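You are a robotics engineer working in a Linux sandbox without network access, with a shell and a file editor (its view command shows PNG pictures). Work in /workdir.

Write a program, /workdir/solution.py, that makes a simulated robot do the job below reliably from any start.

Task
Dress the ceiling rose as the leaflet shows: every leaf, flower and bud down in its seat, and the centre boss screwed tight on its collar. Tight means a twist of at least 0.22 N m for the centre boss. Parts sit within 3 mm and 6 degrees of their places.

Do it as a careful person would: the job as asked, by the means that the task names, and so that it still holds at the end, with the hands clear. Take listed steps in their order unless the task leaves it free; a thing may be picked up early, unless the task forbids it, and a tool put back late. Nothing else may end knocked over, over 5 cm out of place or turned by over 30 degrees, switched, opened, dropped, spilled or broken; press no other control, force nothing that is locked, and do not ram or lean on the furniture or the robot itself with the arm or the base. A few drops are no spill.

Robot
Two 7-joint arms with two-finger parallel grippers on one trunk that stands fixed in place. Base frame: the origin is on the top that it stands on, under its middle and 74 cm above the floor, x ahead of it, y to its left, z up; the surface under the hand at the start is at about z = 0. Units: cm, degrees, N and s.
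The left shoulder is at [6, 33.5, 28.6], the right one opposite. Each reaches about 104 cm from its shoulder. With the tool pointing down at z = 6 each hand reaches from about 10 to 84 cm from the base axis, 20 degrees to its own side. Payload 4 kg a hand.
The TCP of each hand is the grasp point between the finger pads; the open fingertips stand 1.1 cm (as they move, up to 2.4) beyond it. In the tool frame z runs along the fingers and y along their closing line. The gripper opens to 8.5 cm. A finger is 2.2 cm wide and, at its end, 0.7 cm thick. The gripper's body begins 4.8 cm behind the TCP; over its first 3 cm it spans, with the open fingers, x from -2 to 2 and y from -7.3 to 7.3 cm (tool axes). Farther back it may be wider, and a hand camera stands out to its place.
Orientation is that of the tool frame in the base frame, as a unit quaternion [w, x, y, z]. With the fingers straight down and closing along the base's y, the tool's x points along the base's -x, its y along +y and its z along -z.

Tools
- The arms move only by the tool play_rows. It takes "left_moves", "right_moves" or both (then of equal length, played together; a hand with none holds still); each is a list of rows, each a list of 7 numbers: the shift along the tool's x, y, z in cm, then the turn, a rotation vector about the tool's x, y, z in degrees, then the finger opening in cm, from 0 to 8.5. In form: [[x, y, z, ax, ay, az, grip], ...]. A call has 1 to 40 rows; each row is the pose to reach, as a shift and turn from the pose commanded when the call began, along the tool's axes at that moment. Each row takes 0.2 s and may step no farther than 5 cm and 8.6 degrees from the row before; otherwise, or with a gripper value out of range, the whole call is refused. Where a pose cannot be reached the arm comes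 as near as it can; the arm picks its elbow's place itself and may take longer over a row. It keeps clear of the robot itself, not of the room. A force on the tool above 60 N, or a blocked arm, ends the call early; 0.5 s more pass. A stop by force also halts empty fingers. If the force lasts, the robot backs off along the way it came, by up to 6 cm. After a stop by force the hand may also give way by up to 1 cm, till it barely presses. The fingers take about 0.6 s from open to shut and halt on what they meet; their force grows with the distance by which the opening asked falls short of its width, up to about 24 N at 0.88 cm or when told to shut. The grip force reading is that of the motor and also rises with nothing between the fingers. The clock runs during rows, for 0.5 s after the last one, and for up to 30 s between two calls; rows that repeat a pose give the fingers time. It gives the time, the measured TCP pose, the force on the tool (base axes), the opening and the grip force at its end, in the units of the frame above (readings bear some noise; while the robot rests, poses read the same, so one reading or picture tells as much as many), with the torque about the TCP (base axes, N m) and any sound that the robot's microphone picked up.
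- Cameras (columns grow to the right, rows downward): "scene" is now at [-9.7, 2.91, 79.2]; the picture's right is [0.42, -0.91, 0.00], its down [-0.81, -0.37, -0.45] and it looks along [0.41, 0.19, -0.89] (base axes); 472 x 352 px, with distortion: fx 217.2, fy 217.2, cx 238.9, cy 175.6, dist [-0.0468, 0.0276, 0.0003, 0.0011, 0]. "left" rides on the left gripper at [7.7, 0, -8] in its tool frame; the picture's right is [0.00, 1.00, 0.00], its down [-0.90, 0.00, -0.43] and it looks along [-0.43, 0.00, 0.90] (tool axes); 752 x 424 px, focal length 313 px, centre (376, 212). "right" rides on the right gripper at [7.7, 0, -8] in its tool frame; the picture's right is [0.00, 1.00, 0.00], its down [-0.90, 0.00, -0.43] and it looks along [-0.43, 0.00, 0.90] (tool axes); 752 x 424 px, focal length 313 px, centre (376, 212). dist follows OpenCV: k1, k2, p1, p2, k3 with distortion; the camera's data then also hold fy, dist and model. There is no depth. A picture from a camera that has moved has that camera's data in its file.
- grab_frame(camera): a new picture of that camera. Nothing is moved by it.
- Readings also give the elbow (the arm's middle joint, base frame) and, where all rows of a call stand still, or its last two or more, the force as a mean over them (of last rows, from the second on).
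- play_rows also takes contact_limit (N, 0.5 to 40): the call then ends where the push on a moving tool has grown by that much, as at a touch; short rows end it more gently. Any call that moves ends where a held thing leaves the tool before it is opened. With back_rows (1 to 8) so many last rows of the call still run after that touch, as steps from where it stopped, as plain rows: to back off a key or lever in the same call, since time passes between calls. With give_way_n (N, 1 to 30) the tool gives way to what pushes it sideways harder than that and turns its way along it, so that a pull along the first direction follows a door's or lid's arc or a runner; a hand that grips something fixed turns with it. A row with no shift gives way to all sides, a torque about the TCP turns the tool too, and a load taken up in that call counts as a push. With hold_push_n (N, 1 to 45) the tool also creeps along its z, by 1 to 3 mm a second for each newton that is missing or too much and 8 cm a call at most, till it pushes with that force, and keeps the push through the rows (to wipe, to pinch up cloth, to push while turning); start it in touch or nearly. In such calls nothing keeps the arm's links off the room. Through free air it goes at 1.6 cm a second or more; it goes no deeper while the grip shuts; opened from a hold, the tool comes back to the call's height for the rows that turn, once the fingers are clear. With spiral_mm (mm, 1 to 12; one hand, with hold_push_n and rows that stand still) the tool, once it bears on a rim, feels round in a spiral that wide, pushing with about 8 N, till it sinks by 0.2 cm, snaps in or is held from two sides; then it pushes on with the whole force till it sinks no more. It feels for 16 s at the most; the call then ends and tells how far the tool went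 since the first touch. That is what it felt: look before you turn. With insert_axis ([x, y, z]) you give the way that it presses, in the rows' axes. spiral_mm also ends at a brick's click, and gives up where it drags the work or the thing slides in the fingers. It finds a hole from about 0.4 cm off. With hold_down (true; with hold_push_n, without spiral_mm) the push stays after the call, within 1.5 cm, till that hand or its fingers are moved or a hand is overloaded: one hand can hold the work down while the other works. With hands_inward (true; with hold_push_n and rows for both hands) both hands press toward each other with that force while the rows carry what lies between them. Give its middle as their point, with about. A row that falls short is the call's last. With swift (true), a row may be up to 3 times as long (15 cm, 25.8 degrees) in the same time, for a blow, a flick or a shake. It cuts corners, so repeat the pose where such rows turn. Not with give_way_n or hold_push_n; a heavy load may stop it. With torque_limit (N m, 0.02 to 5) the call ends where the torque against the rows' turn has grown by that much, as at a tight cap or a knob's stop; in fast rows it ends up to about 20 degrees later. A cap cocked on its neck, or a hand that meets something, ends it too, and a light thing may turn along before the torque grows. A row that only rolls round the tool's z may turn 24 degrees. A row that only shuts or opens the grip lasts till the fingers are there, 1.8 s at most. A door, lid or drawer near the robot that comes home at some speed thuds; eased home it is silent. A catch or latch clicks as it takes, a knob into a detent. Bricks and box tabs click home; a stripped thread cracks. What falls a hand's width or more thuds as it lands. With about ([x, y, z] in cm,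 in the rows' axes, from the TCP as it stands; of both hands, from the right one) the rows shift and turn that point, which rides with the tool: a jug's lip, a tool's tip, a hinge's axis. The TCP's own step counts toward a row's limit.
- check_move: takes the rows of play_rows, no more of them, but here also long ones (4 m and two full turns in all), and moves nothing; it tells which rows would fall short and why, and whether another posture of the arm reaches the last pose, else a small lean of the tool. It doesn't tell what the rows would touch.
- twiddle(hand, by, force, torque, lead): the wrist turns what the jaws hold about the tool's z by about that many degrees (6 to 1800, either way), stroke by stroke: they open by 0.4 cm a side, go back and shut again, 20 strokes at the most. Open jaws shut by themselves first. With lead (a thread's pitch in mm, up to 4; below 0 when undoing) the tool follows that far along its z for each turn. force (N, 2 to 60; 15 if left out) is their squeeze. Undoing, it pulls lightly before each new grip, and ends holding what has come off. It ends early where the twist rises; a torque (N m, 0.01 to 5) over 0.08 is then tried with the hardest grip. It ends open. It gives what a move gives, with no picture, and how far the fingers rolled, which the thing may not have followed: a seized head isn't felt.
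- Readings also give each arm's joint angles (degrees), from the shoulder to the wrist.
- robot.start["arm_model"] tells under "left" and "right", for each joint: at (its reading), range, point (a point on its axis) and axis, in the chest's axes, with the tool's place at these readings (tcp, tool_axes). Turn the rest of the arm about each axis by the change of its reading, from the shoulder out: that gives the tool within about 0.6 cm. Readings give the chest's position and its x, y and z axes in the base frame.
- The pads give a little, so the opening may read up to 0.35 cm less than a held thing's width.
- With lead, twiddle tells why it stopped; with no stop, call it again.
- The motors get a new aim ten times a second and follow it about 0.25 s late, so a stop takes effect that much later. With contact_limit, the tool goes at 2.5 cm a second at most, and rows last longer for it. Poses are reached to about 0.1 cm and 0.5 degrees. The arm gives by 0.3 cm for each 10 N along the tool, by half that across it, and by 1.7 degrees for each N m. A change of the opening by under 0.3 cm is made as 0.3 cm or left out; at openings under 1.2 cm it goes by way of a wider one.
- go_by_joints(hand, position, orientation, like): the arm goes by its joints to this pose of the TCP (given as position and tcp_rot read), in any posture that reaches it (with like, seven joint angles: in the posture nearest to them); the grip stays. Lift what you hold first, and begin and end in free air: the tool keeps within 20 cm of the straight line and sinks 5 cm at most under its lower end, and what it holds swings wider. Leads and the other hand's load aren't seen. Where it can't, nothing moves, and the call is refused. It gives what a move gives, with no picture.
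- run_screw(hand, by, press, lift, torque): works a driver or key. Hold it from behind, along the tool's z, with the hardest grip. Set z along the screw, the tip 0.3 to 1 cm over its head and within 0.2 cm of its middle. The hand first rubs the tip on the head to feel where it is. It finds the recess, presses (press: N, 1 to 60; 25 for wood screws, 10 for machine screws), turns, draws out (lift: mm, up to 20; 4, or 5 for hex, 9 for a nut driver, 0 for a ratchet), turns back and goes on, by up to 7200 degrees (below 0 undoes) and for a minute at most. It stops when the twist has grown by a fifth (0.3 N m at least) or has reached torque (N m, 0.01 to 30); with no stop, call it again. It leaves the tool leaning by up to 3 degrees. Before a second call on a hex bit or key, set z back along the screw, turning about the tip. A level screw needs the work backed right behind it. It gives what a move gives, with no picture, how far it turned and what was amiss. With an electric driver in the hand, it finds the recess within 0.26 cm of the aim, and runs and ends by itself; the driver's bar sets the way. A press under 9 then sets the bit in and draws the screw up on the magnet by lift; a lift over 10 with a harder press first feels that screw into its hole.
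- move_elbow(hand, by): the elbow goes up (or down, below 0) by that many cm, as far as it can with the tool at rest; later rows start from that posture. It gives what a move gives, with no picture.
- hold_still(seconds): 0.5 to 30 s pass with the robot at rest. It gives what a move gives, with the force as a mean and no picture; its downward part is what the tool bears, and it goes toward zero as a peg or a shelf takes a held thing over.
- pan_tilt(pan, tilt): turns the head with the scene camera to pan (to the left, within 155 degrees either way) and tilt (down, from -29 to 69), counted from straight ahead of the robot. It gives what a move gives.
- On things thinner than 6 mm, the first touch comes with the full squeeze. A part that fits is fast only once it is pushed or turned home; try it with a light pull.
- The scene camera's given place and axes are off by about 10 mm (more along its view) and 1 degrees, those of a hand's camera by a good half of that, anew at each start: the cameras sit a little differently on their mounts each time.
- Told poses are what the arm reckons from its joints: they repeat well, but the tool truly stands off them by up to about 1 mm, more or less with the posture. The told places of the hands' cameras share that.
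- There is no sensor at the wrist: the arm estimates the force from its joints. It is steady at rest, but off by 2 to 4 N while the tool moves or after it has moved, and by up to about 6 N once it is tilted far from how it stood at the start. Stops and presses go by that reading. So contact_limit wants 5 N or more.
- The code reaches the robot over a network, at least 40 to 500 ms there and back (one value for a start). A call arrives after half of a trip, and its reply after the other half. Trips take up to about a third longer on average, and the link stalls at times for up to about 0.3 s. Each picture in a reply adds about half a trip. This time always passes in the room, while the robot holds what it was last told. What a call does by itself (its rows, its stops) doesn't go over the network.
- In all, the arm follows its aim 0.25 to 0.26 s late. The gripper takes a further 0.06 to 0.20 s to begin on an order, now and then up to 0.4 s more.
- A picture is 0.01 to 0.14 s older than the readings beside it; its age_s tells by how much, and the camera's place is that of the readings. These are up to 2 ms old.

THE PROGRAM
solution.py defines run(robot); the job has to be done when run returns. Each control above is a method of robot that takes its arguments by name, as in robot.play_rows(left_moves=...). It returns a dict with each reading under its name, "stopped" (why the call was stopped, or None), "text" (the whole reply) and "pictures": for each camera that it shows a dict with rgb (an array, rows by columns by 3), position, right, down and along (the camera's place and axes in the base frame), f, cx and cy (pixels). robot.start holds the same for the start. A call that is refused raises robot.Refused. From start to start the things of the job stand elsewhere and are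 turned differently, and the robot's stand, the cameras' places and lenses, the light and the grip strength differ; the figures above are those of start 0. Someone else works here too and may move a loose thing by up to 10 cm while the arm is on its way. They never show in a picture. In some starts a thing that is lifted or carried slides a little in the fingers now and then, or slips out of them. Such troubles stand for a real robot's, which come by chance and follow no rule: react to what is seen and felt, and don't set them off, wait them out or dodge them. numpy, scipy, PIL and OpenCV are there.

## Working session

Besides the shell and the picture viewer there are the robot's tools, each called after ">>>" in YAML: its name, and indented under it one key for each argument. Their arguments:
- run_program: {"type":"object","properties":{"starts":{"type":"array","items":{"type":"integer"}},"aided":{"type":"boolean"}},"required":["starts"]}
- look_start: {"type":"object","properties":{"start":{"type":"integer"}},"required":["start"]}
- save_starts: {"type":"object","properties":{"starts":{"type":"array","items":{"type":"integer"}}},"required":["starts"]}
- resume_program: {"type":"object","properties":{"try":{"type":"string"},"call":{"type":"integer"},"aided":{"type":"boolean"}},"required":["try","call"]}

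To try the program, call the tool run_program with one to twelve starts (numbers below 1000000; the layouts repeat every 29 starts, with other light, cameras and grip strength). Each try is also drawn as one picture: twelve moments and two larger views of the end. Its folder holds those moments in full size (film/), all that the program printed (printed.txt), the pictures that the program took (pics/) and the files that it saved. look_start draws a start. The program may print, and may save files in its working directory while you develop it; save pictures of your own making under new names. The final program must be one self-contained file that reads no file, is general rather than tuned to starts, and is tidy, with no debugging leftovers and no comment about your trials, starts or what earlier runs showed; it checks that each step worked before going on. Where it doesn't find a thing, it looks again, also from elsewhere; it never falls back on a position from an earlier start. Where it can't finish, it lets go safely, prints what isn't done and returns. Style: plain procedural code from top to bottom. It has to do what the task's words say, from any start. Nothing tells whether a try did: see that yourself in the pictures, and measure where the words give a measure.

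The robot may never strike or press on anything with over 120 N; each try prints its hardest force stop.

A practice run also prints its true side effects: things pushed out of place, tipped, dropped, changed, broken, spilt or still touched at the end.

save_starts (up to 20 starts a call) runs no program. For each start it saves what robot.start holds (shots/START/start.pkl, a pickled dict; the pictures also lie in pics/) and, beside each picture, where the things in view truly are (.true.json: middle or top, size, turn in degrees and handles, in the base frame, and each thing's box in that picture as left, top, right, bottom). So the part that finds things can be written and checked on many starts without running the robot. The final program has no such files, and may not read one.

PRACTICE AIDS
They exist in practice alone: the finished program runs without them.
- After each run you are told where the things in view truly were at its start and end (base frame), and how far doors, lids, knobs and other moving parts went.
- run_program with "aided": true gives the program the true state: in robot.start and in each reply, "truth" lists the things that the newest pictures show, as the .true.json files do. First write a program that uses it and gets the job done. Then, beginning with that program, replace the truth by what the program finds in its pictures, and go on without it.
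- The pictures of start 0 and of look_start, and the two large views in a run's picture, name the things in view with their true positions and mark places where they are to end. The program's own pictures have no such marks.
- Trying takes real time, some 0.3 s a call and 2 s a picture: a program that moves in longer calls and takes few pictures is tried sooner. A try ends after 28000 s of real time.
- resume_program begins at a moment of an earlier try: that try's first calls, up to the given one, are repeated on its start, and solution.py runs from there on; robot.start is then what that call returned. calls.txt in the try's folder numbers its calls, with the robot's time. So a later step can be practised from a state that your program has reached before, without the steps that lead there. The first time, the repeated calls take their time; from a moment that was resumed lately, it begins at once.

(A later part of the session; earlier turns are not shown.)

```bash
cd /workdir; cat src/e_world.py src/f_plan.py
```

```text
# ---------------------------------------------------------------- looking round

def obstacles(job, hand, without=None):
    """Posts (x, y, radius, top) on everything that this arm has to keep clear of."""
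    parts = [part for part in job.loose + list(job.seated.values()) if part is not without]
    rose = [rose_posts(job.rose[hand])] if hand in job.rose else []
    return np.concatenate([robot_posts(hand), job.wall, job.fixtures, *rose, *map(part_posts, parts)])


def grab(job, hand):
    picture = job.robot.grab_frame(camera=hand)["pictures"][hand]
    return make_shot(picture, job.mount[hand], balls_at(tool_pose(job, hand), finger_balls(opening(job, hand))))


def locate_rose(job):
    """The rose's middle, roughly, from the head's camera."""
    for pan, tilt in ((0, 62), (35, 60), (-35, 60), (0, 45), (70, 55), (-70, 55)):
        call(job, "pan_tilt", pan=pan, tilt=tilt)
        shot = make_shot(job.robot.grab_frame(camera="scene")["pictures"]["scene"], np.eye(4), [])
        middle = find_disc(shot, (35, 0), 55)
        if middle is not None:
            call(job, "pan_tilt", pan=0, tilt=62)
            return middle
    raise Unfinished("the rose was not found")


def calibrate(job, hand, middle):
    """Find the rose exactly and learn how this hand's camera sits, by circling over the rose."""
    use(job, hand)
    outward = bearing(middle - SHOULDER[hand][:2])
    shots, marks = [], []
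    for spin, side, z in ((0, 0, HIGH), (0, 0, 18), (70, 0, 14), (150, 0, 14), (75, 4, 10), (0, 0, 14),
                          (-70, 0, 14), (-150, 0, 14), (-75, 4, 10)):
        goal = shift(*middle, z) @ tool_down(outward + 180 + spin) @ shift(-side)
        if not travel(job, hand, goal):
            continue
        shot = grab(job, hand)
        disc = find_disc(shot, middle, 8)
        if disc is None:
            continue
        if not shots:
            middle = disc
        rose, seen = fit_rose(shot, find_rims(shot, disc), (1, 1, 1.5, 2, 2, 3), (1.0, 0.5, 0.25, 0.1, 0.1))
        shots.append(shot)
        marks.append(seen)
    if len(shots) < 3:
        raise Unfinished(f"the {hand} hand's camera could not be brought over the rose")
    job.mount[hand], job.rose[hand] = fit_mount(shots, marks, flat(rose, 0))


def survey(job, hand, targets):
    """Pictures from high up until each target on the table has been seen twice, as far as it can be."""
    use(job, hand)
    set_grip(job, hand, OPEN)
    posts, middle = obstacles(job, hand), job.rose[hand][:2, 3]
    tall = posts[posts[:, 3] > 8]
    views = []
    for x, y, yaw in job.random.uniform((-30, -48, -180), (12, 48, 180), (400, 3)):
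        pose = shift(middle[0] + x, middle[1] + y, HIGH) @ tool_down(yaw, -8)
        joints = posture(hand, pose)
        if joints is not None and clearance(arm_balls(hand, pose, joints, hand_balls(OPEN)), posts) > 4:
            views.append((pose, joints, sees(job, pose, targets, tall)))
    wanted, shots = np.full(len(targets), 1.0), []
    while views:
        now = joint_angles(job, hand)
        gains = [wanted[seen].sum() * (1 - np.abs(joints - now).max() / 600) for _, joints, seen in views]
        if max(gains) < max(7, 0.01 * len(targets)):
            break
        pose, _, seen = views.pop(int(np.argmax(gains)))
        if travel(job, hand, pose):
            shots.append(grab(job, hand))
            wanted[seen] = np.where(wanted[seen] == 1, 0.25, 0)
    return shots


def look_closely(job, hand, spot, count):
    """Pictures of this spot from near by, from directions that differ as much as they can."""
    posts, balls, draw = obstacles(job, hand), hand_balls(opening(job, hand)), job.random.uniform
    views = []
    for _ in range(600):
        tool = tool_down(draw(-180, 180), draw(-45, 30))
        camera = tool @ job.camera
        sight = camera[:3, :3] @ (draw(-0.6, 0.6), -0.25, 1)
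        pose = shift(*spot - draw(18, 25) * sight - camera[:3, 3]) @ tool
        joints = posture(hand, pose)
        if (joints is not None and clearance(arm_balls(hand, pose, joints, balls), posts) > 4
                and sees(job, pose, spot[None], posts[posts[:, 3] > 8]).all()):
            views.append((pose, joints, sight / np.linalg.norm(sight)))
    shots, taken = [], [np.array([0, 0, -2])]
    while views and len(shots) < count:
        gains = [np.linalg.norm(taken - sight, axis=1).min() - np.abs(joints - joint_angles(job, hand)).max() / 700
                 for _, joints, sight in views]
        pose, _, sight = views.pop(int(np.argmax(gains)))
        taken.append(sight)
        if travel(job, hand, pose):
            shots.append(grab(job, hand))
    return shots


def sees(job, tool, targets, tall):
    """Which targets the camera shows well, beyond the fingers and the tall things, from this pose of the tool."""
    camera = tool @ job.camera
    local, sight = apply(np.linalg.inv(camera), targets), camera[:3, 3] - targets
    seen = (np.abs(local[:, 0]) < 1.05 * local[:, 2]) & (np.abs(local[:, 1] + 0.22 * local[:, 2]) < 0.36 * local[:, 2])
    seen &= np.hypot(sight[:, 0], sight[:, 1]) < 0.9 * sight[:, 2]
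    for share in (0.1, 0.25, 0.4, 0.55, 0.7):
        seen[seen] = np.maximum(*spacing(level(targets + share * sight, 1)[seen], tall)).min(1, initial=1) > 0
    return seen


def table_targets(job, hand):
    """Spots on this hand's side of the table where parts may lie."""
    spots = floor_grid((0, 0), 57, 3, 0).reshape(-1, 3)
    spots = spots[(spots[:, 0] > -36) & (spots[:, 0] < 31)] + job.rose[hand][:3, 3]
    return spots[spots[:, 1] * np.sign(SHOULDER[hand][1]) > -6]


def shows(job, shot, place):
    """Whether the picture shows this place on the open table, with room round it and nothing tall in the way."""
    x, y, _ = between(job.rose["left"], place)[:3, 3]
    if not (-41 < x < 36 and abs(y) < 62) or max(abs(x), abs(y)) < PLATE_HALF:
        return False
    spot = place[:3, 3] + [0, 0, 1]
    sight = spot + np.outer(np.linspace(0, 0.7, 20), shot.pose[:3, 3] - spot)
    standing = np.r_[job.fixtures, STAND]
    return (apart(shot.pose, place) < 1.3 * shot.pose[2, 3] and clearance(level(sight, 0), standing) > 0
            and in_view(shot, project(shot, spot + level(ring(0.8, 6), 0))).all())


def empty_seats(job):
    """The seats that are still to be filled, in the leaflet's order."""
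    return [(kind, number) for kind in ORDER for number in range(len(seat_poses(kind))) if (kind, number) not in job.seated]


def missing(job):
    """The kinds of part of which fewer are known to lie about than there are empty seats."""
    wanted, known = [kind for kind, _ in empty_seats(job)], [part.kind for part in job.loose]
    return [kind for kind in ORDER if known.count(kind) < wanted.count(kind)]


def forget(job, part):
    job.loose = [other for other in job.loose if other is not part]


def update_parts(job, shots, fitted=None):
    """Bring the list of parts on the table in line with these pictures, but for one that has just been fitted."""
    def on_table(shot, place):
        return shows(job, shot, place)
    known = []
    for part in job.loose:
        views = [shot for shot in shots if part is not fitted and part.turns != ASTRAY and on_table(shot, part.place)
                 and contrast(shot, part.place, part.points)[1] > 0.9]
        again = moved_to(part, part.place, part.turns)
        if views:
            fit_part(views, again, (0.7, 0.4, 0.2))
        if not views or again.score > 0.4:
            known.append(again if views and again.score > 0.8 else part)
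    job.loose = find_parts(shots, on_table, known)
    job.loose = find_toppled(shots, on_table, job.loose, missing(job))


def look_for_stray(job, hand, shots, place, half):
    """Take close pictures of the unknown plaster that these show round this place, till a missing part is made out."""
    bodies = [apply(part.place, part.points) for part in job.loose + list(job.seated.values())]
    bodies += [lathe((radius, 0), (radius, top)) + [x, y, 0] for x, y, radius, top in np.r_[job.fixtures, STAND]]
    spots = stray_spots(shots, [unexplained(shot, job.rose[hand], bodies) for shot in shots], place[:2, 3], half)
    for _, spot in zip(range(3), spots):
        close = look_closely(job, hand, spot, 5)
        votes = [unexplained(shot, job.rose[hand], bodies) for shot in close]
        strays = [fit_stray(kind, close, votes, obstacles(job, hand), spot, job.random) for kind in missing(job) if len(close) > 2]
        strays = [(gain, part) for gain, part in strays if part.score > 0.3]
        if strays:
            job.loose.append(max(strays, key=lambda option: option[0])[1])
            return


def look_all_over(job):
    return [shot for hand in HANDS for shot in survey(job, hand, table_targets(job, hand))]


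def look_round(job):
    """Learn where the leaflet, the decor and the loose parts are."""
    grid = floor_grid(job.rose["left"][:2, 3], 64, 0.5, 0)
    for _ in range(3):
        shots = look_all_over(job)
        white = least_white(shots, grid)
        leaflet = find_leaflet(white, grid)
        if leaflet is not None:
            break
    else:
        raise Unfinished("the leaflet was not found")
    white[np.abs(grid[..., 0] - job.rose["left"][0, 3]) > 42] = 0
    job.fixtures = np.r_[leaflet_posts(leaflet), decor_posts(white, grid)]
    update_parts(job, shots)


def rose_in(job, hand, shot):
    """The rose as this picture shows it, which takes out the arm's own small errors at this posture."""
    rose, marks = fit_rose(shot, job.rose[hand], (0.3, 0.3, 0.3, 0.5, 0.5, 0.5), (0.5, 0.25, 0.1, 0.1))
    return rose if len(marks[0]) > 25 else job.rose[hand]


def seat_miss(shot, rose, seat):
    """How far the picture shows the part to be from its place in this seat; NaN if the seat is out of view."""
    place = rose @ seat_poses(seat[0])[seat[1]]
    part = new_part(seat[0], place)
    if contrast(shot, place, part.points)[1] < 0.9:
        return np.nan
    fit_part([shot], part, (0.5, 0.25, 0.15))
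    if part.score < 0.6 or (part.score < 0.9 and recognise([shot], part).turns):
        return np.inf
    return apart(place, part.place) + abs(between(place, part.place)[1, 0]) * LEAF_LENGTH / 2


def look_at_rose(job):
    """Check which seats are filled, and look for missing parts on the rose and its plate."""
    hand = hand_at_work(job)
    shots = survey(job, hand, apply(job.rose[hand], level(ring(12, 60), FLOOR)))
    views = [(shot, rose_in(job, hand, shot)) for shot in shots]
    for seat in [*job.seated, *empty_seats(job)]:
        if seat[0] != "boss" and (seat[0] != "collar" or ("boss", 0) not in job.seated):
            miss = np.fmin.reduce([np.nan] + [seat_miss(shot, rose, seat) for shot, rose in views])
            if miss < 0.27:
                job.seated[seat] = new_part(seat[0], job.rose[hand] @ seat_poses(seat[0])[seat[1]])
            elif miss > 0.45:
                job.seated.pop(seat, None)
    job.loose = [part for part in job.loose if part.turns != ASTRAY]
    if missing(job):
        look_for_stray(job, hand, shots, job.rose[hand], PLATE_HALF + 3)


def search_near(job, hand, place, kind):
    """Look for a part of this kind that was last known to be about this place."""
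    shots = survey(job, hand, floor_grid(place[:2, 3], 12, 3, 0).reshape(-1, 3))
    update_parts(job, shots)
    if shots and kind in missing(job):
        look_for_stray(job, hand, shots, place, 11)
    if kind in missing(job):
        look_at_rose(job)


def begin(robot):
    start = robot.start
    job = SimpleNamespace(robot=robot, reading=start, grip=dict.fromkeys(HANDS, OPEN), parked=set(), rose={},
                          mount=dict.fromkeys(HANDS, np.eye(4)), wall=np.zeros((0, 4)), fixtures=np.zeros((0, 4)),
                          loose=[], seated={}, held=None, failed=[], random=np.random.default_rng(0))
    job.camera = between(tool_pose(job, "left"), make_shot(start["pictures"]["left"], np.eye(4), []).told)
    return job


# ---------------------------------------------------------------- choosing a grasp

def new_hold(tool, width, strain):
    """The tool's pose on a part's place, the part's width there, how awkward it is, and the openings that show a grip."""
    return SimpleNamespace(tool=tool, width=width, strain=strain, least=0.82 * width, most=1.18 * width)


def pinch(width, x, z, gap, spin, pitch):
    """A hold: the pads on the spot (x, 0, z) of a part's place, the fingertips' lower corner at the height gap."""
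    slope = np.radians(pitch)
    aside = 0.7 * np.clip(pitch / 40, -1, 1) if z < 1.2 else 0
    depth = (z - gap - (1.1 - abs(aside)) * abs(np.sin(slope))) / np.cos(slope)
    tool = shift(x, 0, z) @ tool_down(spin, pitch) @ shift(-aside, 0, depth - fingertip(width))
    return new_hold(tool, width, abs(pitch))


def seating_holds(kind):
    pitches = (0,) if kind == "boss" else (0, -8, 8, -16, 16)
    return [pinch(WIDTH[kind], *PINCH[kind], spin, pitch) for pitch in pitches for spin in ((0, 180) if kind == "leaf" else (0,))]


def across(part):
    """The width of a toppled part along the y of its place."""
    return LEAF_LENGTH if part.kind == "leaf" else WIDTH[part.kind]


def tipping_holds(part):
    """Holds on a toppled part that still clear the table once it has been given a quarter turn back."""
    size = np.array([HEIGHT[part.kind], WIDTH[part.kind]])[::1 if part.turns == 1 else -1]
    holds = []
    for pitch in (32, 26, 38):
        corner = 0.25 + 1.1 * np.array([np.cos(np.radians(pitch)), np.sin(np.radians(pitch))])
        x, z = np.maximum(corner, size / 2 - 0.85)
        tool = shift(x - size[0] / 2, 0, z) @ tool_down(180, pitch) @ shift(z=-fingertip(across(part)))
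        holds.append(new_hold(tool, across(part), pitch))
    return holds


def fetching_holds(part):
    """Every hold that will do to move the part to another place on the table."""
    x, z, _ = PINCH[part.kind]
    if part.turns:
        x, _, z = apply(part.rest, (0, 0, z))
        ways = [(across(part), x, z, max(0.3, z - 1.35), spin) for spin in (0, 180)]
    elif part.kind == "leaf":
        ways = [(WIDTH["leaf"], x, z, 0.3, spin) for spin in (0, 180, 14, -14, 166, -166)]
        ways += [(LEAF_ASKEW, 0.3, z, 0.3, spin) for spin in (35, -35, 145, -145)]
        ways += [(LEAF_LENGTH, 0, z, 0.3, spin) for spin in (90, -90)]
    else:
        ways = [(WIDTH[part.kind], x, z, z - 0.55, 0)]
    return [pinch(*way, pitch) for pitch in (0, -10, 10, -20, 20, -30, 30, -38, 38, -46, 45, -55) for way in ways]


def rough_holds(part):
    """Holds from any side on the part just as it rests, wherever the pads meet it nearly face to face."""
    holds, body = [], filled(part.points, 0.12)
    for spin in [0] if is_round(part) else range(0, 360, 15):
        points = apply(turn(z=-spin), body)
        x, _, z = points.mean(0)
        for gap in np.unique((z - np.array([1.2, 0.8, 0.5, 0.25])).clip(0.25)):
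            strip = points[(np.abs(points[:, 0] - x) < 1.1) & (points[:, 2] > gap)]
            a, b = (strip[side * strip[:, 1] > (side * strip[:, 1]).max() - 0.12].mean(0) for side in (1, -1))
            width, depth = a[1] - b[1] + 0.2, min(a[2], b[2]) - gap
            skew = np.degrees(np.arctan2(np.hypot(*(a - b)[::2]), width))
            for pitch in (0, -20, 20) if skew < 30 and depth > 0.15 and width < OPEN - 0.5 else ():
                tool = turn(z=spin) @ shift(x, (a[1] + b[1]) / 2) @ pinch(width, 0, gap + max(depth, 0.55), gap, 0, pitch).tool
                holds.append(new_hold(tool, width, 30 + abs(pitch) + 3 * skew + 120 * max(0, 0.6 - depth)))
                holds[-1].least, holds[-1].most = 1.0, width + 0.8
    return holds


def spins_of(part):
    """The turns about the vertical that leave the part as it is."""
    return range(0, 360, 15) if is_round(part) else [0]


def ease(job, hand, tool, balls, posts):
    """How well the arm gets to this pose from above: below 0 not at all, at best 3."""
    above = shift(z=4.5) @ tool
    if not (in_reach(hand, tool) and in_reach(hand, above)):
        return -1
    postures = posture(hand, tool), posture(hand, above)
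    if any(joints is None for joints in postures) or np.ptp(postures, axis=0).max() > 45:
        return -1
    if any(who == hand and apart(pose, tool) < 2 and np.linalg.norm(six_of(between(pose, tool))[3:]) < 20 for who, pose in job.failed):
        return -1
    arm = arm_balls(hand, tool, postures[0], balls)
    small, large = arm[arm[:, 3] <= 1], arm[arm[:, 3] > 1]
    near = posts[np.hypot(*(posts[:, :2] - tool[:2, 3]).T) - posts[:, 2] < 12]
    room = min(clearance(small, near[near[:, 3] > (small[:, 2] - small[:, 3]).min() - 0.1]), clearance(large, posts) - 0.4,
               (large[:, 2] - large[:, 3]).min() - 0.4)
    span = np.linalg.norm(wrist_from_shoulder(hand, tool))
    margins = np.minimum([room - 0.1, min(joint_room(np.array(postures)) / 6, (72.6 - span) / 2.5)], 2)
    return margins.min() + margins.sum() / 4 if margins.min() > 0 else -1


def easiest(job, hand, place, spins, hold, spare, posts):
    """The ease and the best turn of this place, for the hold with the fingers open by so much to spare."""
    balls = np.r_[hand_balls(min(OPEN, hold.width + spare)), finger_balls(hold.width)]
    best = -1, None
    for turned in (place @ turn(z=spin) for spin in spins):
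        score = ease(job, hand, turned @ hold.tool, balls, posts)
        if score > 0:
            score += 0.3 - np.abs(posture(hand, turned @ hold.tool) - joint_angles(job, hand)).max() / 1200
            best = max(best, (score, turned), key=lambda option: option[0])
    return best


def best_pick(job, hand, part, hold, posts):
    score, place = easiest(job, hand, part.place, spins_of(part), hold, 1.3, posts)
    return SimpleNamespace(score=score, hand=hand, part=part, place=place, hold=hold, turns=part.turns, seat=None)


def ways_to_seat(job, kind, numbers):
    """For each hand and hold, the easiest of these seats to put a part in; the best ways first."""
    ways, spins = [], spins_of(new_part(kind, np.eye(4)))
    for hand in HANDS:
        posts = obstacles(job, hand)
        for hold in seating_holds(kind):
            options = [(*easiest(job, hand, job.rose[hand] @ seat_poses(kind)[number], spins, hold, 0.8, posts), number)
                       for number in numbers]
            score, goal, number = max(options, key=lambda option: option[0])
            if score > 0:
                ways.append(SimpleNamespace(score=score, hand=hand, hold=hold, goal=goal, seat=(kind, number)))
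    return sorted(ways, key=lambda way: way.hold.strain / 12 - way.score)


def plan_direct(job, parts, ways):
    """The easiest move that takes one of these parts straight to a seat, or None."""
    best = None
    for part in parts:
        posts = {hand: obstacles(job, hand, part) for hand in HANDS}
        for way in [] if part.turns else ways:
            extra = 0.6 * (way.hand not in job.parked) - way.hold.strain / 12
            if best is not None and min(way.score, 1.6) + 0.2 * (way.score + 3.3) + extra < best.score + 0.1:
                continue
            plan = best_pick(job, way.hand, part, way.hold, posts[way.hand])
            if plan.score > 0:
                plan.score = min(way.score, plan.score, 1.6) + 0.2 * (way.score + plan.score) + extra
                plan.goal, plan.seat = way.goal, way.seat
                best = plan if best is None or plan.score > best.score else best
    return best


def free_spots(job, part):
    """Places on the table to set the part down at, the roomiest and nearest first."""
    posts = np.r_[obstacles(job, "left", part), obstacles(job, "right", part)]
    middle = job.rose["left"][:3, 3]
    spots = floor_grid(middle, 48, 4, 0).reshape(-1, 3)
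    spots = spots[np.abs(spots[:, 0] - middle[0]) < 25]
    room = (spacing(level(spots, 0), posts)[0] - 0.4 * posts[:, 3].clip(0, 15)).min(1)
    distance = np.linalg.norm(spots - part.place[:3, 3], axis=1) + np.linalg.norm(spots - middle, axis=1)
    return [shift(*spots[index]) for index in np.argsort(distance / 25 - np.minimum(room, 6)) if room[index] > 3.3]


def put_downs(job, hand, part, place, turns, hold, posts):
    """The ways to set the part down in this hold, spot by spot, those first that turn the joints least."""
    tool = moved_to(part, place, turns).rest @ between(part.rest, hold.tool)
    balls, picked = hand_balls(min(OPEN, hold.width + 1.3)), posture(hand, place @ hold.tool)
    for spot in free_spots(job, part):
        goals = [(goal, posture(hand, goal @ tool)) for goal in (spot @ turn(z=spin) for spin in range(0, 360, 30))]
        swings = [(np.abs((joints - picked) * [1, 1, 1, 1, 1.5, 1, 0.3]).max(), goal) for goal, joints in goals if joints is not None]
        for swing, goal in sorted(swings, key=lambda option: option[0]):
            if ease(job, hand, goal @ tool, balls, posts) > 1.2:
                yield moved_to(part, goal, turns)


def plan_by_table(job, part, holds, turns, good):
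    """A move that leaves the part elsewhere on the table, resting as asked, where good(part) holds; or None."""
    posts = {hand: obstacles(job, hand, part) for hand in HANDS}
    picks = [best_pick(job, hand, part, hold, posts[hand]) for hand in HANDS for hold in holds]
    picks = sorted((pick for pick in picks if pick.score > 0), key=lambda pick: pick.hold.strain / 30 - pick.score)
    judged = []
    for plan in picks[:3] + picks[3::4][:3]:
        for there in put_downs(job, plan.hand, part, plan.place, turns, plan.hold, posts[plan.hand]):
            key = (*there.place[:2, 3].round(), is_round(there) or round(bearing(there.place[:, 0])))
            if key not in judged and good(there, posts):
                plan.goal, plan.turns = there.place, turns
                return plan
            judged.append(key)
    return None


def plan_next(job, kind, numbers):
    """The next move for this kind of part: to a seat if that can be done, else to a better place on the table."""
    def handy(part, posts):
        hold = (tipping_holds(part) if part.turns else seating_holds(part.kind))[0]
        return any(best_pick(job, hand, part, hold, posts[hand]).score > 2 for hand in HANDS)

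    def ready(part, posts):
        if part.turns:
            return handy(part, posts)
        return any(best_pick(job, way.hand, part, way.hold, posts[way.hand]).score > 1.2 for way in ways[:4])
    for part in job.loose:
        plan = part.turns == ASTRAY and plan_by_table(job, part, rough_holds(part), ASTRAY, lambda *_: True)
        if plan:
            return plan
    parts, ways = [part for part in job.loose if part.kind == kind and part.turns != ASTRAY], ways_to_seat(job, kind, numbers)
    plan = plan_direct(job, parts, ways)
    if plan is not None and plan.score > 0.6:
        return plan
    for part in parts if ways else []:
        holds = tipping_holds(part) if part.turns else fetching_holds(part)
        by_table = plan_by_table(job, part, holds, max(0, part.turns - 1), ready)
        if by_table is not None and (plan is None or by_table.score > 1.5):
            return by_table
    for part in parts if ways else []:
        plan = plan or plan_by_table(job, part, fetching_holds(part) + rough_holds(part), part.turns, handy)
    return plan
```

```bash
cd /workdir; cat src/g_work.py src/h_run.py; cat hooks.py; cat lg.py; cat e6.py
```

```text
# ---------------------------------------------------------------- picking up and putting down

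def look_from(job, hand, tool):
    """A pose over this one from which the camera looks as nearly straight down on the spot as the room allows."""
    back = 4.5 * max(0, 1 - (180 - lean(tool)) / 30)
    posts, there = obstacles(job, hand), posture(hand, tool)
    for pose in (shift(z=3.2) @ tool @ shift(-back, 0, -3.5), shift(z=7) @ tool):
        joints = posture(hand, pose)
        if joints is not None and there is not None and np.abs(joints - there).max() < 45:
            if clearance(arm_balls(hand, pose, joints, hand_balls(opening(job, hand))), posts) > 1.5:
                return pose
    return shift(z=4.5) @ tool


def rise(job, hand, by):
    return slide(job, hand, shift(z=by) @ tool_pose(job, hand), pace=1.5)


def still_there(shot, part):
    again = moved_to(part, part.place, part.turns)
    fit_part([shot], again, (0.7, 0.4, 0.2))
    return again.score > 0.4 and apart(again.place, part.place) < 0.5


def take_aim(job, plan):
    """Look at the part closely. Gives it and the place to grip it by, or None if the plan no longer suits it."""
    hand, hold = plan.hand, plan.hold
    view = look_from(job, hand, plan.place @ hold.tool)
    if not travel(job, hand, view):
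        job.failed.append((hand, plan.place @ hold.tool))
        return None
    if plan.part.turns == ASTRAY:
        return plan.part, plan.place
    shot = grab(job, hand)
    part = recognise([shot], plan.part)
    if part.score > 0.5 and part.turns != plan.part.turns:
        part = recognise([shot] + look_closely(job, hand, apply(part.place, (0, 0, 1)), 3), plan.part)
        if not travel(job, hand, view):
            return None
    forget(job, plan.part)
    if part.score < 0.5 or apart(part.place, plan.place) > 1.5:
        search_near(job, hand, plan.place, part.kind)
        return None
    job.loose.append(part)
    update_parts(job, [shot], part)
    if part.turns != plan.part.turns or not (is_round(part) or between(plan.place, part.place)[0, 0] > 0.8):
        return None
    place = shift(*part.place[:3, 3]) @ turn(z=bearing(plan.place[:, 0])) if is_round(part) else part.place
    _, place = easiest(job, hand, place, (0, -6, 6, -12, 12) if is_round(part) else [0], hold, 1.3, obstacles(job, hand, part))
    if place is None:
        job.failed.append((hand, plan.place @ hold.tool))
        return None
    return part, place


def pick_up(job, plan):
    """Grip the part and lift it. True if it is in the fingers."""
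    hand, hold = plan.hand, plan.hold
    use(job, hand)
    set_grip(job, hand, hold.width + 1.3)
    aim = take_aim(job, plan)
    if aim is None:
        return False
    part, place = aim
    tool = place @ hold.tool
    if not home_in(job, hand, shift(z=4) @ tool):
        job.failed.append((hand, tool))
        return False
    forget(job, part)
    if part.turns != ASTRAY and not still_there(grab(job, hand), part):
        search_near(job, hand, place, part.kind)
        return False
    arrived = slide(job, hand, tool, pace=0.6, contact_limit=9)
    in_tool = between(tool_pose(job, hand), place)
    if arrived:
        set_grip(job, hand, 0)
    if not (arrived and hold.least < opening(job, hand) < hold.most):
        job.failed.append((hand, tool))
        set_grip(job, hand, hold.width + 1.3)
        rise(job, hand, 5)
        search_near(job, hand, place, part.kind)
        return False
    in_tool[1, 3] = np.linalg.inv(hold.tool)[1, 3]
    pose, later = in_tool @ part.rest, moved_to(part, place, plan.turns)
    job.held = SimpleNamespace(hand=hand, width=hold.width, least=0.75 * hold.least, pose=pose,
                               balls=balls_at(pose @ np.linalg.inv(later.rest), part_balls(later)))
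    rise(job, hand, 4.2)
    return True


def let_go(job, spare):
    hand, width = job.held.hand, opening(job, job.held.hand)
    job.held = None
    set_grip(job, hand, width + spare)
    rise(job, hand, 4.5)


def lower(job, tool, beyond):
    """Lower the held part till it touches, to so far under this pose at most. Gives how high over the pose it stays."""
    hand = job.held.hand
    slide(job, hand, shift(z=-beyond) @ tool, pace=0.1, contact_limit=5)
    return tool_pose(job, hand)[2, 3] - tool[2, 3]


def put_on_table(job, part, leeway):
    """Set the held part down so that it is this part; it may touch down so much too high. True if it has been let go."""
    hand = job.held.hand
    tool = part.place @ part.rest @ np.linalg.inv(job.held.pose)
    if not (travel(job, hand, shift(z=4.2) @ tool) and slide(job, hand, shift(z=leeway + 0.2) @ tool, contact_limit=9)
            and lower(job, tool, 0.8) < leeway):
        job.failed.append((hand, tool))
        return False
    let_go(job, 1.3)
    if part.turns == ASTRAY:
        search_near(job, hand, part.place, part.kind)
    else:
        job.loose.append(part)
    return True


def feel_into_seat(job, tool):
    """Lower the held part to this pose; if it stays high, feel round for the seat. True if it went in."""
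    hand = job.held.hand
    if lower(job, tool, 0.4) < 0.12:
        return True
    play(job, hand, np.zeros((3, 6)), hold_push_n=6, spiral_mm=5, insert_axis=(-tool[2, :3]).tolist())
    return tool_pose(job, hand)[2, 3] < tool[2, 3] + (0.7 if stopped_by(job, "two sides") else 0.35)


def catch_thread(job, tool):
    """Press the boss on the stud and turn it, round about this pose, till a light pull no longer lifts it."""
    hand = job.held.hand
    for nudge in [(0, 0), *ring(0.13, 6)[[0, 3, 1, 4, 2, 5]], *ring(0.27, 9)]:
        target = shift(*nudge) @ tool
        if not home_in(job, hand, shift(z=1.4) @ target):
            return False
        lower(job, target, 0)
        play(job, hand, [(0, 0, 0, 0, 0, angle) for angle in (0, 0, 10, 20, 30, 40, 50, 50)], hold_push_n=6)
        pressed = tool_pose(job, hand)
        slide(job, hand, shift(z=0.7) @ pressed, pace=0.1, contact_limit=8)
        if tool_pose(job, hand)[2, 3] < pressed[2, 3] + 0.3:
            slide(job, hand, shift(z=-0.3) @ pressed, pace=0.1, contact_limit=5)
            return True
    return False


def screw_tight(job):
    """Turn the boss down till the twist rises, and try that twist once more. If it jams early, take it off again."""
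    hand, turned, stops = job.held.hand, 0, 0
    for _ in range(6):
        call(job, "twiddle", hand=hand, by=200 if stops else 1500, force=15, torque=TWIST, lead=0.5 if stops else PITCH)
        turned += job.reading["fingers rolled"]
        stops = stops + 1 if stopped_by(job, "torque") else 0
        if stops == 2:
            break
    if stops == 2 and turned > 900:
        return True
    for _ in range(4):
        call(job, "twiddle", hand=hand, by=-1800, force=30, lead=-PITCH)
        if opening(job, hand) < job.held.width + 0.2:
            return False
    let_go(job, 0.3)
    raise Unfinished("the boss went neither tight nor off again")


def true_hold(job, shot):
    """A leaf may turn between the pads: take its direction from the picture."""
    pose = tool_pose(job, job.held.hand) @ job.held.pose
    leaf = new_part("leaf", pose)
    fit_part([shot], leaf, (0.4, 0.25, 0.15))
    askew, pads = bearing(between(pose, leaf.place)[:, 0]), PINCH["leaf"][0]
    if leaf.misfit < 0.07 and abs(askew) > 1.2:
        job.held.pose = job.held.pose @ shift(pads) @ turn(z=askew) @ shift(-pads)


def put_in_seat(job, plan):
    """Put the held part in its seat, let go of it and look at it. False if it is still held."""
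    hand, kind = plan.hand, plan.seat[0]
    above = shift(z={"collar": 2.6, "boss": 1.4}.get(kind, 0.85))
    tool = plan.goal @ np.linalg.inv(job.held.pose)
    if not (travel(job, hand, shift(z=0.5) @ above @ tool) and home_in(job, hand, shift(z=0.5) @ above @ tool)):
        job.failed.append((hand, tool))
        return False
    shot = grab(job, hand)
    if kind == "leaf":
        true_hold(job, shot)
    goal = flat(rose_in(job, hand, shot) @ between(job.rose[hand], plan.goal), plan.goal[2, 3])
    tool = goal @ np.linalg.inv(job.held.pose)
    if not home_in(job, hand, above @ tool):
        job.failed.append((hand, tool))
        return False
    if not (catch_thread(job, tool) and screw_tight(job) if kind == "boss" else feel_into_seat(job, tool)):
        return False
    let_go(job, 0.8)
    job.seated[plan.seat] = new_part(kind, plan.goal)
    if kind != "boss":
        travel(job, hand, look_from(job, hand, tool))
        shot = grab(job, hand)
        if not seat_miss(shot, rose_in(job, hand, shot), plan.seat) < 0.27:
            rise(job, hand, 2)
            del job.seated[plan.seat]
            look_at_rose(job)
    return True


def put_back(job, plan):
    """Set the held part down on a free spot of the table, resting as it did before."""
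    rise(job, plan.hand, 2)
    ways = put_downs(job, plan.hand, plan.part, plan.place, plan.part.turns, plan.hold, obstacles(job, plan.hand))
    if not any(put_on_table(job, there, min(3, 1 + 0.7 * count)) for count, there in zip(range(12), ways)):
        raise Unfinished(f"no place was found to set a {plan.part.kind} down")


def make_move(job, plan):
    try:
        if not pick_up(job, plan):
            return
        if not (put_in_seat(job, plan) if plan.seat else put_on_table(job, moved_to(plan.part, plan.goal, plan.turns), 1)):
            put_back(job, plan)
    except Dropped:
        job.held = None
        place = tool_pose(job, plan.hand)
        rise(job, plan.hand, 6)
        search_near(job, plan.hand, place, plan.part.kind)


# ---------------------------------------------------------------- the job

def get_ready(job):
    for hand in HANDS:
        rise(job, hand, HIGH + 3 - tool_pose(job, hand)[2, 3])
    for hand in HANDS:
        park(job, hand)
    middle = locate_rose(job)
    job.wall = wall_posts(middle)
    for hand in HANDS:
        calibrate(job, hand, middle)
    look_round(job)


def dress(job):
    """Fill the seats in the leaflet's order, till a look at the whole rose shows none empty."""
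    searches = 0
    for _ in range(90):
        if not empty_seats(job):
            look_at_rose(job)
        if not empty_seats(job):
            return
        kind = empty_seats(job)[0][0]
        plan = plan_next(job, kind, [number for other, number in empty_seats(job) if other == kind])
        if plan is not None:
            make_move(job, plan)
        elif searches < 4:
            searches += 1
            job.failed = []
            update_parts(job, look_all_over(job))
            look_at_rose(job)
        else:
            break
    raise Unfinished(f"a {kind} could not be brought to its seat")


def stand_clear(job):
    """Set down what is still held, on whatever is under it, and take both hands away."""
    held, job.held = job.held, None
    if held is not None:
        pose = tool_pose(job, held.hand)
        slide(job, held.hand, shift(z=-pose[2, 3]) @ pose, pace=0.3, contact_limit=6)
        set_grip(job, held.hand, held.width + 1.3)
        rise(job, held.hand, 6)
    for hand in HANDS:
        if hand not in job.parked and not travel(job, hand, park_pose(hand)):
            print(f"The {hand} arm could not be taken to the side.")


def run(robot):
    job = begin(robot)
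    try:
        get_ready(job)
        dress(job)
    except (Unfinished, robot.Refused) as reason:
        print(f"Not finished: {reason}. Still empty:", ", ".join(f"{kind} {number + 1}" for kind, number in empty_seats(job)))
    stand_clear(job)


import pickle as _pk, time as _tm
np.set_printoptions(precision=2, suppress=True, linewidth=220)
_print = print
def print(*a):
    with open('log.txt', 'a') as f: _print(*a, file=f)
    if str(a[0]).startswith(('END', 'Not')): _print(*a)
class _Spy:
    def __init__(s, r): s.r = r; s.start = r.start; s.Refused = r.Refused; s.last = r.start; s.n = 0; s.calls = 0; s.truth = None; s.tag=''
    def trace(s, name, k, r):
        h = k.get('hand') or ('left' if 'left_moves' in k else 'right')
        want = f"{np.round(k['position'], 1)} {np.round(k['like'])}" if name == 'go_by_joints' else ''
        got = f"{r[h + '_position']} {r[h + '_joint angles']} w{r[h + '_width']} F{r[h + '_ft_force']} {(r['stopped'] or '')[:60]}" if r else 'REFUSED'
        with open('trace.txt', 'a') as f: _print(s.calls, name[:5], h, want, '->', got, file=f)
    def __getattr__(s, name):
        def f(**k):
            s.calls += 1
            try: r = getattr(s.r, name)(**k)
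            except s.Refused as e:
                s.calls -= 1; print('   REFUSED', s.calls, name, str(e)[:150]); s.trace(name, k, None); raise
            if name != 'grab_frame': s.trace(name, k, r)
            if 'truth' in r: s.truth = r['truth']
            if name == 'grab_frame':
                c = k['camera']; p = dict(r['pictures'][c]); p['rgb'] = cv2.imencode('.png', np.ascontiguousarray(p['rgb']))[1].tobytes(); J = _J[0]
                import sys
                _pk.dump({'pic': p, 'hand': c, 'truth': r.get('truth'), 'call': s.calls, 'mount': J.mount.get(c), 'rose': J.rose.get(c), 'why': sys._getframe(2).f_code.co_name, 'wall': J.wall, 'held': J.held, 'plan': getattr(J, 'plan', None),
                          'loose': J.loose, 'seated': J.seated, 'fixtures': J.fixtures,
                          'last': {a: b for a, b in s.last.items() if a not in ('pictures', 'truth', 'text', 'arm_model')}}, open(f'p{s.n:03d}.pkl', 'wb')); s.n += 1
            elif 'left_position' in r:
                s.last = r
                odd = {a: b for a, b in r.items() if not a.startswith(('left_', 'right_', 'chest', 'head', 't', 'pictures', 'stopped')) and 'allow' not in a and 'so far' not in a}
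                if (r['stopped'] and 'as much as was asked' not in r['stopped'] and 'two sides' not in r['stopped']) or odd: print('   NOTE', s.calls, name, r['stopped'], str(odd)[:200])
            return r
        return f
_J = []
_begin = begin
def begin(robot):
    _J.append(_begin(robot)); return _J[-1]
def _wrap(name, before=None, after=None):
    old = globals()[name]
    def f(*a, **k):
        if before: before(*a, **k)
        r = old(*a, **k)
        if after: after(r, *a, **k)
        return r
    globals()[name] = f
def _true(xy):
    T = _J[0].robot.truth
    if not T: return ''
    if min(np.hypot(t['centre'][0] - xy[0], t['centre'][1] - xy[1]) for t in T) > 2: return ''
    t = min(T, key=lambda t: np.hypot(t['centre'][0] - xy[0], t['centre'][1] - xy[1]))
    return f"true {t['name'][8:]} d{np.array(t['centre'][:2]) - xy[:2]} z{t['foot_top_z'][0]} tilt{t['tilt']}"
def _mv(job, p):
    job.plan = p
    _pk.dump({k: v for k, v in vars(job).items() if k not in ('robot', 'reading')}, open(f'job{job.robot.calls:04d}.pkl', 'wb'))
    print(f"MOVE c{job.robot.calls} p{job.robot.n} t{job.reading['t']:.0f} {p.part.kind}{p.part.turns or ''}{'>%d' % p.turns if p.part.turns else ''} {p.hand} {p.place[:2,3].round(1)} pitch{p.hold.strain:.0f} w{p.hold.width:.2f} -> {p.seat[1] if p.seat else p.goal[:2,3].round()} s{p.score:.1f}")
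_wrap('make_move', _mv)
_wrap('pick_up', None, lambda r, job, p: r or print('   PICK FAILED', job.robot.calls, opening(job, p.hand)))
_wrap('lower', None, lambda r, job, *a: print(f"   sink {r:.2f} w{opening(job, job.held.hand)}"))
_wrap('search_near', lambda job, h, p, k: print('   SEARCH', job.robot.calls, job.robot.n, p[:3, 3].round(1)), lambda r, job, *a: print('   loose', len(job.loose), 'seated', len(job.seated)))
_wrap('fit_stray', None, lambda r, *a: print(f'   stray p{_J[0].robot.n} {r[1].kind} {r[1].place[:3, 3].round(1)} top{r[1].place[2, 3] + r[1].points[:, 2].max():.1f} {r[1].score:.2f} {_true(r[1].place[:3, 3])}'))
_wrap('look_round', None, lambda r, job: print('ROUND', job.robot.calls, ' '.join(f"{k}{sum(p.kind == k for p in job.loose)}" for k in ORDER)))
_wrap('travel', None, lambda r, job, h, g: r or print('   TRAVEL FAILED', job.robot.calls, h, g[:3, 3]))
_wrap('find_way', None, lambda r, job, h, g, **k: r is None or len(r) == 1 or print('   via', len(r) - 1))
_wrap('rose_in', None, lambda r, job, h, s: setattr(job, 'dr', r) or (r is job.rose[h] and print('   NO LOCAL ROSE')))
_LF = []
_wrap('fit_part', None, lambda r, shots, part, re: _LF.__setitem__(slice(None), [part]))
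def _sits(r, shot, rose, seat):
    import sys
    if sys._getframe(2).f_code.co_name == 'put_in_seat': print(f"   sits {r < .27} {r:.2f} {_LF[0].score:.2f} {_LF[0].misfit:.3f} {_true((rose @ seat_poses(seat[0])[seat[1]])[:3,3])}")
_wrap('seat_miss', None, _sits)
_wrap('look_at_rose', None, lambda r, job: print('   AT ROSE', job.robot.calls, job.robot.n, 'seated', len(job.seated), 'missing', missing(job)))
_wrap('feel_into_seat', None, lambda r, job, t: print(f"   felt {r} {tool_pose(job, job.held.hand)[2, 3] - t[2, 3]:.2f}"))
_wrap('catch_thread', None, lambda r, job, t: print(f"   caught {r} {tool_pose(job, job.held.hand)[2, 3] - t[2, 3]:.2f}"))
_wrap('recognise', None, lambda r, shots, p: None if r.score < .5 or (r.score < .75 and p.score == 0) or r.turns == p.turns and r.score > .8 and (is_round(r) or between(p.place, r.place)[0, 0] > .8) else print(f"   seen{len(shots)} {r.kind} {p.turns}>{r.turns} {r.place[:2, 3].round(1)} {r.score:.2f} {r.misfit:.3f} {_true(r.place[:3, 3])}"))
_run = run
def run(robot):
    _J.clear(); _t = _tm.process_time(); spy = _Spy(robot)
    try:
        if 'experiment' in globals(): experiment(spy)
        else: _run(spy)
    finally: print('END', spy.calls, spy.n, spy.last['t'], 'seated', len(_J[0].seated), 'cpu', round(_tm.process_time() - _t))
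def restore(spy, blob):
    import base64
    job = SimpleNamespace(**_pk.loads(base64.b64decode(blob))); job.robot = spy; _J.append(job)
    job.reading = spy.hold_still(seconds=0.5)
    return job
import sys,glob,re
for f in sorted(g for a in sys.argv[1:] for g in glob.glob('/workdir/runs/'+a+'*/log.txt')):
    print('=====',f.split('/')[-2],end=' '); blocks=re.split(r'\n(?=MOVE|END|ROUND|Not|FINAL|   AT ROSE)',open(f).read()); n=0; sp=0; tb=0
    for b in blocks:
        L=[l for l in b.strip().split('\n') if not l.startswith(('   via','left [','right [','   NO LOCAL')) and "None {'stops so far" not in l]
        if not L: continue
        if L[0].startswith('MOVE') and all(l.startswith(('   sink','   sits True','   felt True','   caught True')) or 'twiddle' in l for l in L[1:]) and not re.search('tilt[1-9]',b) and len(L)>1:
            sk=[float(l.split()[1]) for l in L if l.startswith('   sink')]
            if 'boss' in L[0] and 'twiddle' in b: print('  boss',sk,re.findall(r"rolled': ([\d.]+)",b)); continue
            if 'sits True' in b: n+=1; sp+=sk[0]>=0.12; continue
        if L[0].startswith('MOVE') and len(L)==2 and L[1].startswith('   sink') and float(L[1].split()[1])<0.4: tb+=1; continue
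        if L[0].startswith('ROUND') and 'collar1 boss1 bud6 leaf6 flower6' in L[0] and len(L)==1: continue
        if L[0].startswith('AT ROSE') and 'seated 20' in L[0] or L[0].startswith('END'): continue
        out=[]
        for l in L:
            l=l.strip().replace('; the commanded pose is now the measured one {}','').replace('the twist at the wrist rose to the torque asked for','TQ')
            if l.startswith('sink') and out and out[-1].startswith('sink'): out[-1]+=' '+l.split()[1]
            else: out.append(' '.join(l.split()[:2]) if l.startswith('sink') else l[:170])
        print(' | '.join(out)[:800])
    print('clean moves',n,'spirals',sp,'by table',tb)
_DR = {}
def _drop(job, plan):
    kind = plan.seat[0]
    if 'rng' not in _DR:
        _DR['rng'] = np.random.default_rng(int(abs(job.rose['left'][0, 3]) * 1e5) % 100000)
        r = _DR['rng']; _DR['when'] = {'collar': r.integers(0, 4), 'boss': r.integers(0, 4), 'bud': r.integers(0, 6), 'leaf': r.integers(0, 6), 'flower': r.integers(0, 6)}
    r = _DR['rng']; _DR['when'][kind] -= 1
    if _DR['when'][kind] != -1: return
    h = plan.hand; tool = plan.goal @ np.linalg.inv(job.held.pose)
    for _ in range(10):
        rad = 17 * np.sqrt(r.uniform(0.1, 1)); a = r.uniform(0, 6.283)
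        xy = job.rose[h][:2, 3] + rad * np.array([np.cos(a), np.sin(a)])
        T = shift(*(xy - tool[:2, 3]), r.uniform(3.8, 5) if rad > 7 or kind in ('collar', 'boss') else 7.5) @ tool
        T = shift(*T[:3, 3]) @ turn(z=r.uniform(-40, 40)) @ shift(*-T[:3, 3]) @ T
        if travel(job, h, T):
            print('   INJECT', kind, (xy - job.rose[h][:2, 3]).round(1), 'z', T[2, 3].round(1))
            w = job.held.width; job.held = None; set_grip(job, h, w + 0.8); set_grip(job, h, 0)
            raise Dropped
_wrap('put_in_seat', _drop)
```

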